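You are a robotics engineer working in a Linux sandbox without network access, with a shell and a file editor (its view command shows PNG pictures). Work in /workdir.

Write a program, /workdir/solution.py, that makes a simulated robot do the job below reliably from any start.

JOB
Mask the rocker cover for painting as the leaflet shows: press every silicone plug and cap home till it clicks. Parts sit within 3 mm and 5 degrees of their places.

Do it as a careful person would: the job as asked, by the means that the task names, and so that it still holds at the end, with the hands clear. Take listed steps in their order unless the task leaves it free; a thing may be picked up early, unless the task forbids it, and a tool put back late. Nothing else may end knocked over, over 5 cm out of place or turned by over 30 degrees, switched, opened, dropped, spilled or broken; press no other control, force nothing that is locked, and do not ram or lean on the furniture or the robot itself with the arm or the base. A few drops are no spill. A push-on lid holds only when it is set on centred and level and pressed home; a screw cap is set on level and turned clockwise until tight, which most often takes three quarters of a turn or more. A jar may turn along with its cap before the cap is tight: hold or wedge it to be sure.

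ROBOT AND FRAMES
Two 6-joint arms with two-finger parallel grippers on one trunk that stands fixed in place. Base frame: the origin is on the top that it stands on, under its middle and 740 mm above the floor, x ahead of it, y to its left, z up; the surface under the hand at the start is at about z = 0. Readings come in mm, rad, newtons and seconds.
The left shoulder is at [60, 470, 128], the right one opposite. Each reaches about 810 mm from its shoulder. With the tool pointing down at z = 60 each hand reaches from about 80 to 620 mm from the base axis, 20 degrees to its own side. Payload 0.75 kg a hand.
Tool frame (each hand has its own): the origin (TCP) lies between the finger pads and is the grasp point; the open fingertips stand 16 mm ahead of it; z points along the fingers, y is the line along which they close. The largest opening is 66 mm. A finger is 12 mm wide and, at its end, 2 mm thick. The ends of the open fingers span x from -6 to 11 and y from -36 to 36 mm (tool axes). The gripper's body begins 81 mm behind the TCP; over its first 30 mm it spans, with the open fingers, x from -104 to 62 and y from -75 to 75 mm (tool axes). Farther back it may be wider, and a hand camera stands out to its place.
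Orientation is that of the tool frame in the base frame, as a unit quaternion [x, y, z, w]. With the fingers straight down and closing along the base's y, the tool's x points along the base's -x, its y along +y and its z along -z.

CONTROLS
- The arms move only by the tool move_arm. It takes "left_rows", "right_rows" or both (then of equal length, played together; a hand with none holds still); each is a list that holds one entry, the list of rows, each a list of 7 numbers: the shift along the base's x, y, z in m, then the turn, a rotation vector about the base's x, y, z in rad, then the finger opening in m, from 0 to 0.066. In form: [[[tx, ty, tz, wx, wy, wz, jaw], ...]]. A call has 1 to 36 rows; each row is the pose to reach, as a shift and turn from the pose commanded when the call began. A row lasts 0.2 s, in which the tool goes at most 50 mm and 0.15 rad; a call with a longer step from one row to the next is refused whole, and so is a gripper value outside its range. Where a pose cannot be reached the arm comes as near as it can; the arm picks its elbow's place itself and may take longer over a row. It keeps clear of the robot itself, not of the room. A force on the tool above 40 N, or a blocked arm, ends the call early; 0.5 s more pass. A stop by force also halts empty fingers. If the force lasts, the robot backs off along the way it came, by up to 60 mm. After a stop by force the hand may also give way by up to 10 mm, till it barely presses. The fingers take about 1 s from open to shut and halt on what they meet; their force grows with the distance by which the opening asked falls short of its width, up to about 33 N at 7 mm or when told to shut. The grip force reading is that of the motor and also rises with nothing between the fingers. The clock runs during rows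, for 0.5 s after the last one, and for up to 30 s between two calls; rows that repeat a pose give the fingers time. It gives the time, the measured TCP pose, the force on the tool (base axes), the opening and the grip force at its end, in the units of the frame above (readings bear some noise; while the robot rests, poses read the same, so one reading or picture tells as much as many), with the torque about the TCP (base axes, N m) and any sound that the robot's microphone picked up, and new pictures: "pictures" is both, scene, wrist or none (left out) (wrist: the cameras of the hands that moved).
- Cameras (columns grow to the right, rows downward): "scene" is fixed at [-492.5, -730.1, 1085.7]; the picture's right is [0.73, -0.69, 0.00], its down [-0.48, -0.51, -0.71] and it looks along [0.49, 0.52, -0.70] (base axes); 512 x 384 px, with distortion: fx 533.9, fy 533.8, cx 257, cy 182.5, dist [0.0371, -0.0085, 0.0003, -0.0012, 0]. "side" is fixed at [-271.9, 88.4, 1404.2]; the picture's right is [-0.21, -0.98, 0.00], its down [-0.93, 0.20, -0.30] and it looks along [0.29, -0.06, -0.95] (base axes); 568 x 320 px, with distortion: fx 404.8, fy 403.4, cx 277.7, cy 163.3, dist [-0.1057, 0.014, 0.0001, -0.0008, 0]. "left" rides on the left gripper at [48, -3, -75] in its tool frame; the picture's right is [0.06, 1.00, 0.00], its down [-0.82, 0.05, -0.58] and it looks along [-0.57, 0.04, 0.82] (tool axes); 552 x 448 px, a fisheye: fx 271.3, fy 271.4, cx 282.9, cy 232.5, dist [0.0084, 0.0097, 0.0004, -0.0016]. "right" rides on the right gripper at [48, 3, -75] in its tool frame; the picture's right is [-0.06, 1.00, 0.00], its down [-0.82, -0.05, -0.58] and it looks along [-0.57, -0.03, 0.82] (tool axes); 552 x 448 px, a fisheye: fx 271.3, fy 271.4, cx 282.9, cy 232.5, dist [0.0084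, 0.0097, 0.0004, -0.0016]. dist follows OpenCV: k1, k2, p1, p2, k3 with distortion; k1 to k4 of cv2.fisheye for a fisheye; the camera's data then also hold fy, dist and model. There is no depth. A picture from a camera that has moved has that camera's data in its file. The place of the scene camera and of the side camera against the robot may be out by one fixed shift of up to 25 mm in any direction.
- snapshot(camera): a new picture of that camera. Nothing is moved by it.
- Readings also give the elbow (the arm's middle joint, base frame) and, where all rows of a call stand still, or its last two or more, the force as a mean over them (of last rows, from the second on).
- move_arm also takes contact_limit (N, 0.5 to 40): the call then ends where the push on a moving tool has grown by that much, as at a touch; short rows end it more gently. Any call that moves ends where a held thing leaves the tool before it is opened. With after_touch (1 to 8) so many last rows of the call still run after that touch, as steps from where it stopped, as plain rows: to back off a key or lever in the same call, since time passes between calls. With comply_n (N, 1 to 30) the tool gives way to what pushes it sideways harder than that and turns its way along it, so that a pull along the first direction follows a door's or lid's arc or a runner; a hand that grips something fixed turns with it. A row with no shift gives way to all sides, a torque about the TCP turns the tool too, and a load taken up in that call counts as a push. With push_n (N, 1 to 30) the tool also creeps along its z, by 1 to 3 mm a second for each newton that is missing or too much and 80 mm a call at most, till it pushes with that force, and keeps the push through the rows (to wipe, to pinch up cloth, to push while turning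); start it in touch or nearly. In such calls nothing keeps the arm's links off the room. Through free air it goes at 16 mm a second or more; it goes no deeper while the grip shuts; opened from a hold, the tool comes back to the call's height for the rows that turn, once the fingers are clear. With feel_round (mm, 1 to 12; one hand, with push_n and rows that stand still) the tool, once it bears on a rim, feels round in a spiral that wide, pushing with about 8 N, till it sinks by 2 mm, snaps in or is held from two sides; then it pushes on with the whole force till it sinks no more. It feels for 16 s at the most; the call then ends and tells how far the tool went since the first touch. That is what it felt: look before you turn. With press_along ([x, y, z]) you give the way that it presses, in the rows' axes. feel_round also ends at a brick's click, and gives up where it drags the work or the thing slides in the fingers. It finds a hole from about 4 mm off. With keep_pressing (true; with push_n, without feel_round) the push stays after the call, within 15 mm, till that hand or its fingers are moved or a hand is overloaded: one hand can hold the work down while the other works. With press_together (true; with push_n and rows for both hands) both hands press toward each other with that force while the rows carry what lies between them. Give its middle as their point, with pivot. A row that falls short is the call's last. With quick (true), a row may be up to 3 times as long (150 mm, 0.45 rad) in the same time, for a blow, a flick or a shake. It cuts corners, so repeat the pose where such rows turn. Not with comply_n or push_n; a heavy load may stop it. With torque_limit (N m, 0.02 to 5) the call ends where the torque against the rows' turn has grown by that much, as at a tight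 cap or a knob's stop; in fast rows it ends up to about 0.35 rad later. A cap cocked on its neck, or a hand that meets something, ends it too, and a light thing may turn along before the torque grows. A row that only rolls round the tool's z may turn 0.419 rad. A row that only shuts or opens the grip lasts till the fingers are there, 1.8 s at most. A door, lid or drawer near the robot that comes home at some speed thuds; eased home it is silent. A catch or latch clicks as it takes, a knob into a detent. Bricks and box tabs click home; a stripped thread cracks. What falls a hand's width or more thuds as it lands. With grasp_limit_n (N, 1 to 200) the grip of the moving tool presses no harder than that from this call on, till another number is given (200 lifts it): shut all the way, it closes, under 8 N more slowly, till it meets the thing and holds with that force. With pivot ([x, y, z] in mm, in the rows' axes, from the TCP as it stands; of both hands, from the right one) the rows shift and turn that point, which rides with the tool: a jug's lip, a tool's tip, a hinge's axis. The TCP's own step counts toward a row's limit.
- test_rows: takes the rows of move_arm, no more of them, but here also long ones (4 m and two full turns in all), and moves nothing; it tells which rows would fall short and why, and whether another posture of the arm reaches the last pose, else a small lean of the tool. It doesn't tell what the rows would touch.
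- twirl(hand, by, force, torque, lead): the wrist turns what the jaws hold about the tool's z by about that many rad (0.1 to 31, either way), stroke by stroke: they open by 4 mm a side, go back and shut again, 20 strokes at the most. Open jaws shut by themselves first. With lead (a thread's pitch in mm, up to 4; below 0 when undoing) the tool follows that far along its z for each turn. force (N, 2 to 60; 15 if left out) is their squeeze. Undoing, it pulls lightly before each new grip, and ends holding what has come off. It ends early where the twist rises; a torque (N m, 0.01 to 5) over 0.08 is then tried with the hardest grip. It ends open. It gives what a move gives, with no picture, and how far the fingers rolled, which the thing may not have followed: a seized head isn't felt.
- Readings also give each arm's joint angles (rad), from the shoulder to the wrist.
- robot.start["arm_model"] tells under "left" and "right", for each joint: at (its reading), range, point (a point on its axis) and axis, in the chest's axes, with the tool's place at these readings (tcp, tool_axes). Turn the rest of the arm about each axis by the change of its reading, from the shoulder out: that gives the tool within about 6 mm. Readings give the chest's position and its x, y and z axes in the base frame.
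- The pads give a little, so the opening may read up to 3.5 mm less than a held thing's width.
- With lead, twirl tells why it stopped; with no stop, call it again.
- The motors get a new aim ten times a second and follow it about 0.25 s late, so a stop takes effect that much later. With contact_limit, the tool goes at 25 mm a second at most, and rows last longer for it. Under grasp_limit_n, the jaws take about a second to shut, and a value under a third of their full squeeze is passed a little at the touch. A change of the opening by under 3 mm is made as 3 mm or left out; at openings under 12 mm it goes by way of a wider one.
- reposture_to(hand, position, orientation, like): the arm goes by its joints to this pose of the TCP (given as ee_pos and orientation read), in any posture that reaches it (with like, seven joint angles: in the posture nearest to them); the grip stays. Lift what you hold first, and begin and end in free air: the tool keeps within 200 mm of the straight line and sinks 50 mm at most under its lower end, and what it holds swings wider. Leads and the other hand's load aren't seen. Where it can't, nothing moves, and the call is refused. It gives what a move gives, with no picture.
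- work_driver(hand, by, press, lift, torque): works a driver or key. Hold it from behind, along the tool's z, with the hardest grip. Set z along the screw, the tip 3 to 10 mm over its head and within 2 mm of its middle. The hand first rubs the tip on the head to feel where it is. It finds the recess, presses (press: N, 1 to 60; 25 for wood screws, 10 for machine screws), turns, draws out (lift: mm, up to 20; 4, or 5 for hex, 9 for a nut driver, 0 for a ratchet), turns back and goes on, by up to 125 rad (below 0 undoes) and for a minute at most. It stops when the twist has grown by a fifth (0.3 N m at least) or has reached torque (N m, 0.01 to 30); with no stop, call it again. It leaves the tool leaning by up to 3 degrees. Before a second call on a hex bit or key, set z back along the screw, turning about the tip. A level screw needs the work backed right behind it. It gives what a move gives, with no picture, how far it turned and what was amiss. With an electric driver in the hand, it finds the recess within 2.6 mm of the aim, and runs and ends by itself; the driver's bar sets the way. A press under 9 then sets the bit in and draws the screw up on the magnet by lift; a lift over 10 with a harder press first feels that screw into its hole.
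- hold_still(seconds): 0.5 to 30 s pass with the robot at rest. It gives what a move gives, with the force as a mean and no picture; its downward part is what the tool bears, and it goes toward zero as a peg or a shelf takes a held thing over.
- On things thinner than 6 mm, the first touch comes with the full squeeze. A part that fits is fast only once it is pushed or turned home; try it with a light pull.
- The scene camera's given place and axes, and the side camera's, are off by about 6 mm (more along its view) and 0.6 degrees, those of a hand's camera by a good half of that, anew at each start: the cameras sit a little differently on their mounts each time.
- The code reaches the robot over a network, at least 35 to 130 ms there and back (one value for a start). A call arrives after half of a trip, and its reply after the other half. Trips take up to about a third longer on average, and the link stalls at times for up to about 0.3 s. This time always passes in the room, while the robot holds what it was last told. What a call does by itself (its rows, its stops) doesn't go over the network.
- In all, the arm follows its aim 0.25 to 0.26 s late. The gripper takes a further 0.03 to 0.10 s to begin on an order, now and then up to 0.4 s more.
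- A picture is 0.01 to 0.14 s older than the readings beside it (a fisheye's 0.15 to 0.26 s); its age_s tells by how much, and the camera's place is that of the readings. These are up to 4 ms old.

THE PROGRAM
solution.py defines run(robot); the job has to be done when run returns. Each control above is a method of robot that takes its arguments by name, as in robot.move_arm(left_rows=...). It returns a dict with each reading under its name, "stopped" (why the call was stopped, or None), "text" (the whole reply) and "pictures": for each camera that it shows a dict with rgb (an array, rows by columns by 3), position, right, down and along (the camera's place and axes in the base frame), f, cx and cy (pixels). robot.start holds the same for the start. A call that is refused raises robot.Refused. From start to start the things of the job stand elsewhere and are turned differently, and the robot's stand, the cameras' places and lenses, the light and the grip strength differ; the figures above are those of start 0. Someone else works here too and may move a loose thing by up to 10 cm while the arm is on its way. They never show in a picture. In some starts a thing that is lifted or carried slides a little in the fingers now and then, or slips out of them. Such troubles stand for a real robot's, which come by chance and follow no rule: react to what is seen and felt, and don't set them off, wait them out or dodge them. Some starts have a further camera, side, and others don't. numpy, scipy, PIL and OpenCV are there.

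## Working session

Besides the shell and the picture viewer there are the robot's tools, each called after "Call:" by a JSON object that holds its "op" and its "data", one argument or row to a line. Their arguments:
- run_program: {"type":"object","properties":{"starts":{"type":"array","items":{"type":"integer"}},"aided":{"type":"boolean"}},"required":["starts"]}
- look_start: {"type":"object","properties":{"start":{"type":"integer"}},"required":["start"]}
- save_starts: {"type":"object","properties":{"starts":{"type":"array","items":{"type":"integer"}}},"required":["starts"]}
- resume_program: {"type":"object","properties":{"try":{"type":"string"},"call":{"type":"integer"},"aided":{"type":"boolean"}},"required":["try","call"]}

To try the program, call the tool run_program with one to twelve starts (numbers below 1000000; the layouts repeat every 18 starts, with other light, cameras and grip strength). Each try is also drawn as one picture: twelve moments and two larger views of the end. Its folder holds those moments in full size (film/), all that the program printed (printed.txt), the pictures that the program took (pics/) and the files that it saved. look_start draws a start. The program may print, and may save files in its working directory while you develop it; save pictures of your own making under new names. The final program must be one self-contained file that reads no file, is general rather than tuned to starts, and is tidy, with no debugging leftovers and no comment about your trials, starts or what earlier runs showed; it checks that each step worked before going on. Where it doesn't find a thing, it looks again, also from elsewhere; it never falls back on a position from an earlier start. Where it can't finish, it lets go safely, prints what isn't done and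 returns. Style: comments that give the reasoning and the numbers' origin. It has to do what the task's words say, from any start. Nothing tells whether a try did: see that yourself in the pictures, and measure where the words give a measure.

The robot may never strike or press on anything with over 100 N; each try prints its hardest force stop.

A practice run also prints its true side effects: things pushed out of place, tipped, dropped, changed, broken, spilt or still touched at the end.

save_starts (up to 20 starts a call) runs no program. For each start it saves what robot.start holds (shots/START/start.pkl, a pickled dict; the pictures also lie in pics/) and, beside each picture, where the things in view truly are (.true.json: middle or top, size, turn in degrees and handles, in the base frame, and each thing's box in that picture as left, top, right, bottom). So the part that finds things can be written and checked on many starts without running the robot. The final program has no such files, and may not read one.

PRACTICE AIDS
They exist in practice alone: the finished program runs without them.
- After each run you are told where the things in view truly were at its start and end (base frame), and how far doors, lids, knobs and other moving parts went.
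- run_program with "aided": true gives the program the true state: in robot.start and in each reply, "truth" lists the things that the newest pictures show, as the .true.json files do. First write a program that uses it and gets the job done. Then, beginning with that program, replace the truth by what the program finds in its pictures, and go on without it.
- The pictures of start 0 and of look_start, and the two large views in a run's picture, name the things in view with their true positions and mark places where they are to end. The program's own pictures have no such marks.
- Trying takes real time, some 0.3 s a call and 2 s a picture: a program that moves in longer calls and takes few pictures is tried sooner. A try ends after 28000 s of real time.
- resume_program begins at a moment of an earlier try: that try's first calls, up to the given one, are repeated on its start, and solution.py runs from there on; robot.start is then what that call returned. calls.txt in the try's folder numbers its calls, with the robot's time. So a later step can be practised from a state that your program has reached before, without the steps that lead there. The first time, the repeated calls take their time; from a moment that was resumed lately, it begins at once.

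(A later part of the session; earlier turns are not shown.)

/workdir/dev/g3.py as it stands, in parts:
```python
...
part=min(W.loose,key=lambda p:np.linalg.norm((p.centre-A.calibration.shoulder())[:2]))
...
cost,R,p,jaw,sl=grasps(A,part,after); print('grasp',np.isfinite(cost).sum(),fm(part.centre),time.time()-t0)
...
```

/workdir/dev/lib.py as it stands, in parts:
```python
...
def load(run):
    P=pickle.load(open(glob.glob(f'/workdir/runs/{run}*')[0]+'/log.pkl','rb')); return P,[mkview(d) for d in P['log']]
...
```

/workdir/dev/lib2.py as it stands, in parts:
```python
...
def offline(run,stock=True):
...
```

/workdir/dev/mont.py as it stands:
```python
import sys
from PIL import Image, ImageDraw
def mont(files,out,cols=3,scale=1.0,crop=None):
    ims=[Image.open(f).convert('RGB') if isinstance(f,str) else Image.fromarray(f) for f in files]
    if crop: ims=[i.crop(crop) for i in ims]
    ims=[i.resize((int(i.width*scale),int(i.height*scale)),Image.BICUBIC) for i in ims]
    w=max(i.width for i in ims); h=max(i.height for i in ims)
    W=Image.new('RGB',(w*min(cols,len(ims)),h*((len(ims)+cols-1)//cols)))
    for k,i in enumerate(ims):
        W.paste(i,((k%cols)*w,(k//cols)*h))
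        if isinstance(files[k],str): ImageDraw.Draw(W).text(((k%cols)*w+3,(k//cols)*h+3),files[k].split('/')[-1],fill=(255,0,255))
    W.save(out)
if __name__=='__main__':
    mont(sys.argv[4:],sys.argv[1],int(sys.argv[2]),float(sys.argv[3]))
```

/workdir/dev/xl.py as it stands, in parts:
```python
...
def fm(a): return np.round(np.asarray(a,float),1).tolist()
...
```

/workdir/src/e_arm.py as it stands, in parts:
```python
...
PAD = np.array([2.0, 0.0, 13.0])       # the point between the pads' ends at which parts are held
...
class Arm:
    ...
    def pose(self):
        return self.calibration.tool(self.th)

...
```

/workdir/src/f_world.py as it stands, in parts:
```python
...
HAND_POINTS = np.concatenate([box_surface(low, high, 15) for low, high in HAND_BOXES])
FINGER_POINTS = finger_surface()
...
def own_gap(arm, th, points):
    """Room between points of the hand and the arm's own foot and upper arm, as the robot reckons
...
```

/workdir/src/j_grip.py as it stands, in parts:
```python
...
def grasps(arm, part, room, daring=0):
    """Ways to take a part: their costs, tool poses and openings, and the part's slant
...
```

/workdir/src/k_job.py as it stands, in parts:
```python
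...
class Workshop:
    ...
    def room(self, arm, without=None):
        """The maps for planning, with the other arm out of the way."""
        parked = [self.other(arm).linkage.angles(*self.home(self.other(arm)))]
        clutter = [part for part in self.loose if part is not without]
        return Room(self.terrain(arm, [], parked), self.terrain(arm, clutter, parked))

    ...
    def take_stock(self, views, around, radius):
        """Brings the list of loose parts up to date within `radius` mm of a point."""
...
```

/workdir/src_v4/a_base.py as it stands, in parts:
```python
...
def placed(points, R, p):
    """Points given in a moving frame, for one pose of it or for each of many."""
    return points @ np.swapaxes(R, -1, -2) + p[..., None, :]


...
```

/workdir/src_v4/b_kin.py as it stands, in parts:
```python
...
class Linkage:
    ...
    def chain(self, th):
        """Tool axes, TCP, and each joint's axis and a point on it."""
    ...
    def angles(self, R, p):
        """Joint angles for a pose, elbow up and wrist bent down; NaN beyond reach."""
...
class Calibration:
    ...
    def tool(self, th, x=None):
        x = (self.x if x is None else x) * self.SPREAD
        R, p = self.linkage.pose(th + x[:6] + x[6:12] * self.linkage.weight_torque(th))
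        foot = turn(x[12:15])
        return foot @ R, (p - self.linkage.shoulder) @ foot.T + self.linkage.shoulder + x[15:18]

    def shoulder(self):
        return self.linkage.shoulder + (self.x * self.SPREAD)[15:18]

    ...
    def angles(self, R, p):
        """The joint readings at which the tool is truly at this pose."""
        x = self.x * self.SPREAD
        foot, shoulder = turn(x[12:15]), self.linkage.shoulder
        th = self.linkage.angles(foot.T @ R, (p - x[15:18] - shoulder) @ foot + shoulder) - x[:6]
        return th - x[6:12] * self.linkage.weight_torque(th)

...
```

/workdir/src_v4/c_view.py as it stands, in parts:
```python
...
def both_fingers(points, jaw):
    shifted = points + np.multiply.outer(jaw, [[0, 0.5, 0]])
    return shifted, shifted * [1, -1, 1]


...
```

View /workdir/v/a.png

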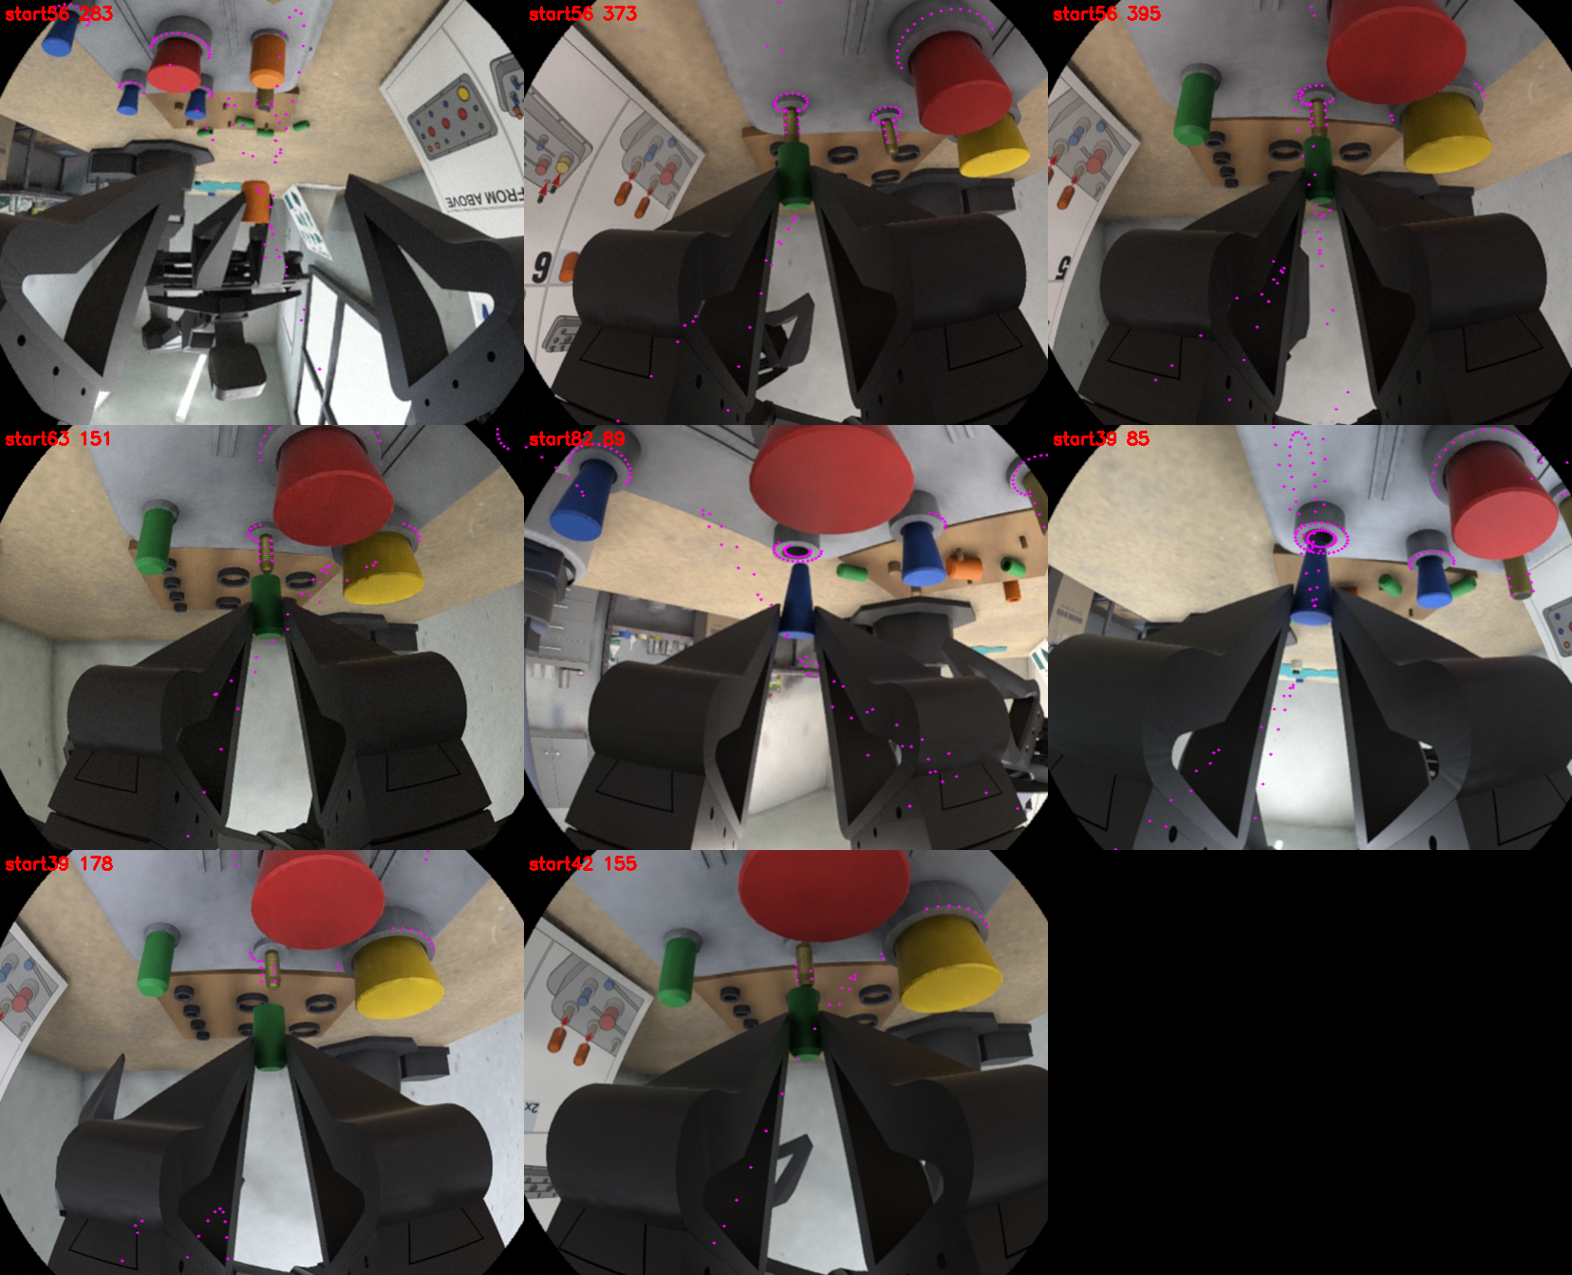

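```bash
cd /workdir/dev && grep -h "^TEST" ../runs/0[23]*/notes.txt | cut -c1-330 | head -20; cat > q5.py <<'E'
from lib2 import *
W,V=offline(sys.argv[1],False); P,_=load(sys.argv[1]); M=P['moves']
for vi in [int(a) for a in sys.argv[2:]]:
    v=V[vi]; A=v.arm; e=[e for e in W.ev if e[0]=='pick' and e[1]==vi][0]
    R,p=A.calibration.tool(v.th); p=p.copy(); p[2]+=e[3][2]-(p+R@PAD)[2]
    th=A.calibration.angles(R,p); pts=np.concatenate([HAND_POINTS,*both_fingers(FINGER_POINTS,22.)])
    Q=placed(pts,*A.linkage.pose(th)); g=np.array([own_gap(A,th,pts[k:k+1]) for k in range(len(pts))])
    print(vi,A.side,'th',np.round(th,2),'tcp read',fm(A.linkage.pose(th)[1]),'own %.0f'%g.min(),fm(pts[g.argmin()]),fm(Q[g.argmin()]),'lowest',fm(Q[Q[:,2].argmin()]),'min r from mast',np.hypot(Q[:,0],Q[:,1]).min().round(), 'joints',fm(A.linkage.chain(th)[3][2:4]))
E
python q5.py 039_start88 73 157 301 306; ls ../dev | tr '\n' ' '
```

```text
TEST right hand would fall short: row 8 (row 8: the arm would meet the robot's body; short by 11.0 mm and 0.0 rad; no clear posture reaches the last pose from here; it does with the tool turned by [-0.052, 0.227, 0.122] rad about the base axes)
TEST left hand would fall short: row 8 (row 8: the arm would meet the robot's body; short by 6.0 mm and 0.0 rad; no clear posture reaches the last pose from here; it does with the tool turned by [-0.192, 0.14, -0.122] rad about the base axes)
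TEST right hand would fall short: row 4, 5, 6, 7, 8 (row 4: the arm would meet the robot's body; short by 10.0 mm and 0.0 rad; no clear posture reaches the last pose from here; it does with the tool turned by [-0.209, 0.0, -0.157] rad about the base axes)
TEST left hand would fall short: row 7, 8 (row 7: the arm would meet the robot's body; short by 8.0 mm and 0.0 rad; no clear posture reaches the last pose from here; it does with the tool turned by [-0.227, 0.105, 0.052] rad about the base axes)
TEST left hand would fall short: row 9 (row 9: the arm would meet the robot's body; short by 4.0 mm and 0.0 rad; no clear posture reaches the last pose from here; it does with the tool turned by [0.052, 0.192, -0.175] rad about the base axes)
TEST right hand would fall short: row 5, 6 (row 5: the arm would meet the robot's body; short by 5.0 mm and 0.0 rad; no clear posture reaches the last pose from here; it does with the tool turned by [-0.227, 0.105, 0.105] rad about the base axes)
TEST right hand would fall short: row 7 (row 7: the arm would meet the robot's body; short by 11.0 mm and 0.0 rad; no clear posture reaches the last pose from here; it does with the tool turned by [-0.227, 0.105, 0.087] rad about the base axes)
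TEST right hand would fall short: row 5, 6 (row 5: the arm would meet the robot's body; short by 12.0 mm and 0.0 rad; no clear posture reaches the last pose from here; it does with the tool turned by [-0.227, -0.105, 0.105] rad about the base axes)
73 left th [-0.56 -0.1   2.66 -0.99  0.81 -1.  ] tcp read [168.7, 258.9, 23.6] own 17 [-16.0, 76.0, -104.0] [131.2, 354.5, 102.9] lowest [176.9, 247.4, 6.5] min r from mast 290.0 joints [[84.3, 454.7, 432.5], [224.7, 366.2, 182.6]]
157 right th [ 1.07 -0.24  2.71  0.6   0.79  1.03] tcp read [70.5, -285.6, 14.3] own -10 [-16.0, -76.0, -75.0] [80.3, -373.5, 76.3] lowest [61.6, -296.1, -3.2] min r from mast 251.0 joints [[54.3, -480.6, 433.7], [143.4, -318.8, 197.2]]
301 right th [ 1.19 -0.29  2.72  0.52  0.72 -1.93] tcp read [65.7, -281.5, 16.7] own -7 [16.0, 76.0, -75.0] [69.7, -369.7, 78.8] lowest [61.9, -293.3, -2.9] min r from mast 237.0 joints [[49.0, -497.6, 432.4], [122.1, -315.9, 205.1]]
306 right th [ 0.93 -0.16  2.73  0.77  0.87 -2.37] tcp read [65.1, -286.5, 13.7] own -15 [16.0, 76.0, -75.0] [82.1, -378.0, 68.5] lowest [67.7, -273.3, -5.2] min r from mast 252.0 joints [[66.8, -461.0, 433.7], [164.2, -331.6, 181.1]]
b1.py b2.py b3.py ba0.py ba1.py ba2.py ba7.pkl ba7b.pkl bf.pkl cov0.py e1.py e10.py e11.py e12.py e13.py e14.py e15.py e16.py e17.py e18.py e19.py e1v.py e2.py e2v.py e3.py e3v.py e4.py e5.py e6.py e7.py e8.py e9.py ev.sh explib.py fing0.py fing1.py fing2.py fr0.py g1.py g2.py g3.py g4.py geo.py h1.py h2.py h3.py h4.py h5.py h6.py k1.py k2.py k3.py kin0.py kin1.py lib.py lib2.py m1.py m2.py m3.py m4.py m5.py mk.sh mont.py mr.sh notes.sh p1.py p2.py p3.py p4.py p5.py p6.py p7.py pr.sh q1.py q2.py q3.py q4.py q5.py r0.py s1.py s2.py s3.py s4.py s5.py s6.py st.py state.py sub.py t1.py t9.py truth.pkl v7.pkl w1.py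 w10.py w11.py w12.py w13.py w2.py w3.py w4.py w5.py w6.py w7.py w8.py w9.py xl.py 
```

```bash
cd /workdir/dev && cat g3.py; cat p7.py; cat > q6.py <<'E'
from lib2 import *
W,V=offline('039_start82',False); A=W.arms[0]; b=W.boards[0]; print(b.p,b.yaw,A.calibration.shoulder())
for c,ax in (([-33.7,362.2,5.8],[-0.96,0.25,0.14]),([-41,358,5.8],[-0.95,0.28,0.14])):
  W.loose=[]; W.take_stock(V[94:98] if c[0]<-40 else V[11:18],np.array(c),40); part=W.loose[0]; print(part.centre,part.axis)
  p0=b.p.copy()
  for sh in (0,8,15,22):
    b.p=p0-[0,sh,0]; room=W.room(A,without=part); cost,R,p,jaw,slant=grasps(A,part,room); k=cost.argmin()
    print(sh,'cost %.1f'%cost[k],'n<+1',(cost<cost[k]+1).sum(),'y',fm(R[k][:,1]),'z',fm(R[k][:,2]),'pad',fm(p[k]+R[k]@PAD-part.centre),'jaw %.0f'%jaw[k],np.round(A.calibration.angles(R[k],p[k]),2))
  b.p=p0
E
python q6.py
```

```text
from lib2 import *
W,V=offline(sys.argv[1]); A=W.arms[0]
part=min(W.loose,key=lambda p:np.linalg.norm((p.centre-A.calibration.shoulder())[:2]))
if part.kind is not YELLOW: W.loose=[p for p in W.loose if p is part or p.kind.cap]
before,after=W.room(A),W.room(A,without=part); t0=time.time()
cost,R,p,jaw,sl=grasps(A,part,after); print('grasp',np.isfinite(cost).sum(),fm(part.centre),time.time()-t0)
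for k in np.argsort(cost)[:8]:
    w=way_up(A,before.cluttered,R[k],p[k])
    print('%.1f'%cost[k],fm(R[k][:,2]*10),fm(R[k][:,1]*10),fm(p[k]+R[k]@PAD-part.centre),None if w is None else (len(w),fm(A.calibration.tool(w[-1])[1]-p[k]),route(A,before.cluttered,A.th,w[-1]) is not None,route(A,before.cluttered,w[-1],A.th) is not None))
from lib2 import *
W,V=offline(RUNS[0],stock=False); rng=np.random.default_rng(int(sys.argv[1]) if len(sys.argv)>1 else 0)
for b in W.boards: b.yaw=0.
W.boards[0].p=np.array([0,280,0.]); W.boards[1].p=np.array([0,-265,0.])
W.loose=[]; res={}; t0=time.time()
for c in ((170,-10),(170,40),(220,40),(270,-10)):
    for A in W.arms:
        A.calibration.x[:]=0; A.calibration.x[15:17]=-np.array(c)/200; A.th=A.linkage.angles(*W.home(A))
    W.arms[0].wall_y=605; W.corner=make_corner((400,605))
    rooms=[W.room(A) for A in W.arms]; G=rooms[0].firm
    for n in range(30):
        kind=KINDS[[0,1,2,2,3,4,4][rng.integers(7)]]; b=W.boards[kind.cap]; A=W.arms[kind.cap]; room=rooms[kind.cap]
        rise=np.arctan2(kind.r_top-kind.r_tip,kind.length)
        while 1:
            a=rng.uniform(0,6.283); ax=np.array([np.cos(a)*np.cos(rise),np.sin(a)*np.cos(rise),np.sin(rise)])
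            xy=b.p[:2]+rng.uniform(-1,1,2)*(120,100); part=Part(kind,np.r_[xy,0],ax); o=np.concatenate([part.outline(),0.5*(part.outline()[:20]+part.outline()[20:40])])
            h=G.height(o); 
            if h.max()!=h.min() or h.max()>12 or np.linalg.norm(xy-A.calibration.shoulder()[:2])<134: continue
            if G.height(o,3).max()==h.max(): continue
            part.centre[2]=h.max()-o[:,2].min(); break
        cost,R,p,jaw,sl=grasps(A,part,room); terr=W.terrain(A,[part])
        ok=[k for k in np.argsort(cost)[:8] if np.isfinite(cost[k]) and way_up(A,terr,R[k],p[k]) is not None]
        r='ok' if ok else 'WAY' if np.isfinite(cost.min()) else 'inf'; res.setdefault(kind.name[:3],[]).append(cost[ok[0]] if ok else 99)
        if not ok: print(c,kind.name[:3],r,fm(part.centre),'a %.0f'%(a/D),'r %.0f'%np.linalg.norm(xy-A.calibration.shoulder()[:2]))
for k,v in res.items(): print(k,len(v),(np.array(v)>90).sum(),np.percentile(v,[25,50,75]))
print(time.time()-t0)
[  4. 280.   0.] 0.0 [-106.12  481.06  129.22]
[-53.91 318.61  28.36] [0. 0. 1.]
0 cost 0.1 n<+1 183 y [0.9, 0.5, -0.0] z [-0.3, 0.6, -0.8] pad [0.0, 0.0, 9.8] jaw 46 [-1.17  0.14  2.24 -0.06  1.44 -0.06]
8 cost 0.1 n<+1 183 y [0.9, 0.5, -0.0] z [-0.3, 0.6, -0.8] pad [0.0, 0.0, 9.8] jaw 46 [-1.17  0.14  2.24 -0.06  1.44 -0.06]
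15 cost 0.1 n<+1 183 y [0.9, 0.5, -0.0] z [-0.3, 0.6, -0.8] pad [0.0, 0.0, 9.8] jaw 46 [-1.17  0.14  2.24 -0.06  1.44 -0.06]
22 cost 0.1 n<+1 184 y [0.9, 0.5, -0.0] z [-0.3, 0.6, -0.8] pad [0.0, 0.0, 9.8] jaw 46 [-1.17  0.14  2.24 -0.06  1.44 -0.06]
[-40.99 358.1    5.77] [0.97 0.2  0.14]
0 cost inf n<+1 0 y [-0.2, 1.0, 0.0] z [-0.7, -0.1, -0.7] pad [8.5, 1.8, 13.9] jaw 24 [-0.39  0.07  2.51 -0.41  1.26 -0.29]
8 cost 3.7 n<+1 20 y [1.0, 0.0, 0.0] z [-0.0, 0.3, -1.0] pad [-0.0, 2.5, 0.6] jaw 40 [-1.22 -0.23  2.64  0.13  0.97  0.3 ]
15 cost 2.4 n<+1 25 y [1.0, 0.2, 0.0] z [-0.1, 0.4, -0.9] pad [0.0, 0.0, 2.2] jaw 40 [-1.2  -0.07  2.53  0.1   1.1   0.14]
22 cost 1.8 n<+1 31 y [1.0, 0.2, 0.0] z [-0.1, 0.5, -0.9] pad [0.0, 0.0, 1.5] jaw 40 [-1.21  0.01  2.48  0.1   1.16  0.12]
```

```bash
cd /workdir/dev && cat > q7.py <<'E'
from lib2 import *
for run in sys.argv[1:]:
    W,V=offline(run,False); print(run,[(fm(b.p[:2]),round(b.yaw,3),fm(b.quality)) for b in W.boards+[W.leaflet]],fm(W.corner.p))
E
python q7.py 039_start73 039_start82 039_start88; grep boards ../runs/039_start73/notes.txt | awk '{printf "%s|%s|%s  ", $2,$3,$4}'
```

```text
039_start73 [([4.0, 280.0], np.float64(0.0), [75.5, 187.0]), ([-12.0, -273.0], np.float64(0.0), [93.6, 192.0]), ([164.0, 52.0], np.float64(-0.05), [70.4, 139.0])] [424.0, 603.2, 0.0]
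039_start82 [([4.0, 280.0], np.float64(0.0), [65.2, 199.0]), ([-1.0, -265.0], np.float64(0.0), [78.0, 188.0]), ([159.0, -96.0], np.float64(-0.104), [54.3, 119.0])] [422.0, 607.1, 0.0]
039_start88 [([4.0, 280.0], np.float64(0.0), [38.0, 198.0]), ([-2.0, -265.0], np.float64(0.0), [70.7, 186.0]), ([155.0, 58.0], np.float64(-0.032), [75.3, 142.0])] [422.0, 608.1, 0.0]
0/4|0/0|-2/4  9/22|-3/28|0/26  6/25|0/0|-1/9  7/14|0/0|-0/1  9/15|0/0|-0/1  9/17|0/0|0/0  10/16|0/0|1/10  6/9|-5/14|2/4  11/23|-7/45|6/31  7/20|0/0|3/7  12/23|0/0|5/9  17/28|-3/33|11/25  9/15|0/0|0/1  8/14|0/0|9/18  54/91|0/0|17/29  14/22|0/0|3/4  9/34|0/0|-1/10  5/9|0/0|1/7  3/8|15/24|1/7  0/0|11/17|0/0  0/0|18/32|-0/1  0/0|7/11|0/0  0/0|6/10|-2/5  0/0|16/35|2/10  0/0|3/5|2/6  25/43|5/28|17/29  7/12|0/0|7/12  0/0|12/20|0/0  1/1|14/22|0/0  -2/3|24/47|0/0  0/0|4/6|0/0  2/16|13/21|9/19  -5/13|22/40|-0/1  0/0|12/21|0/0  
```

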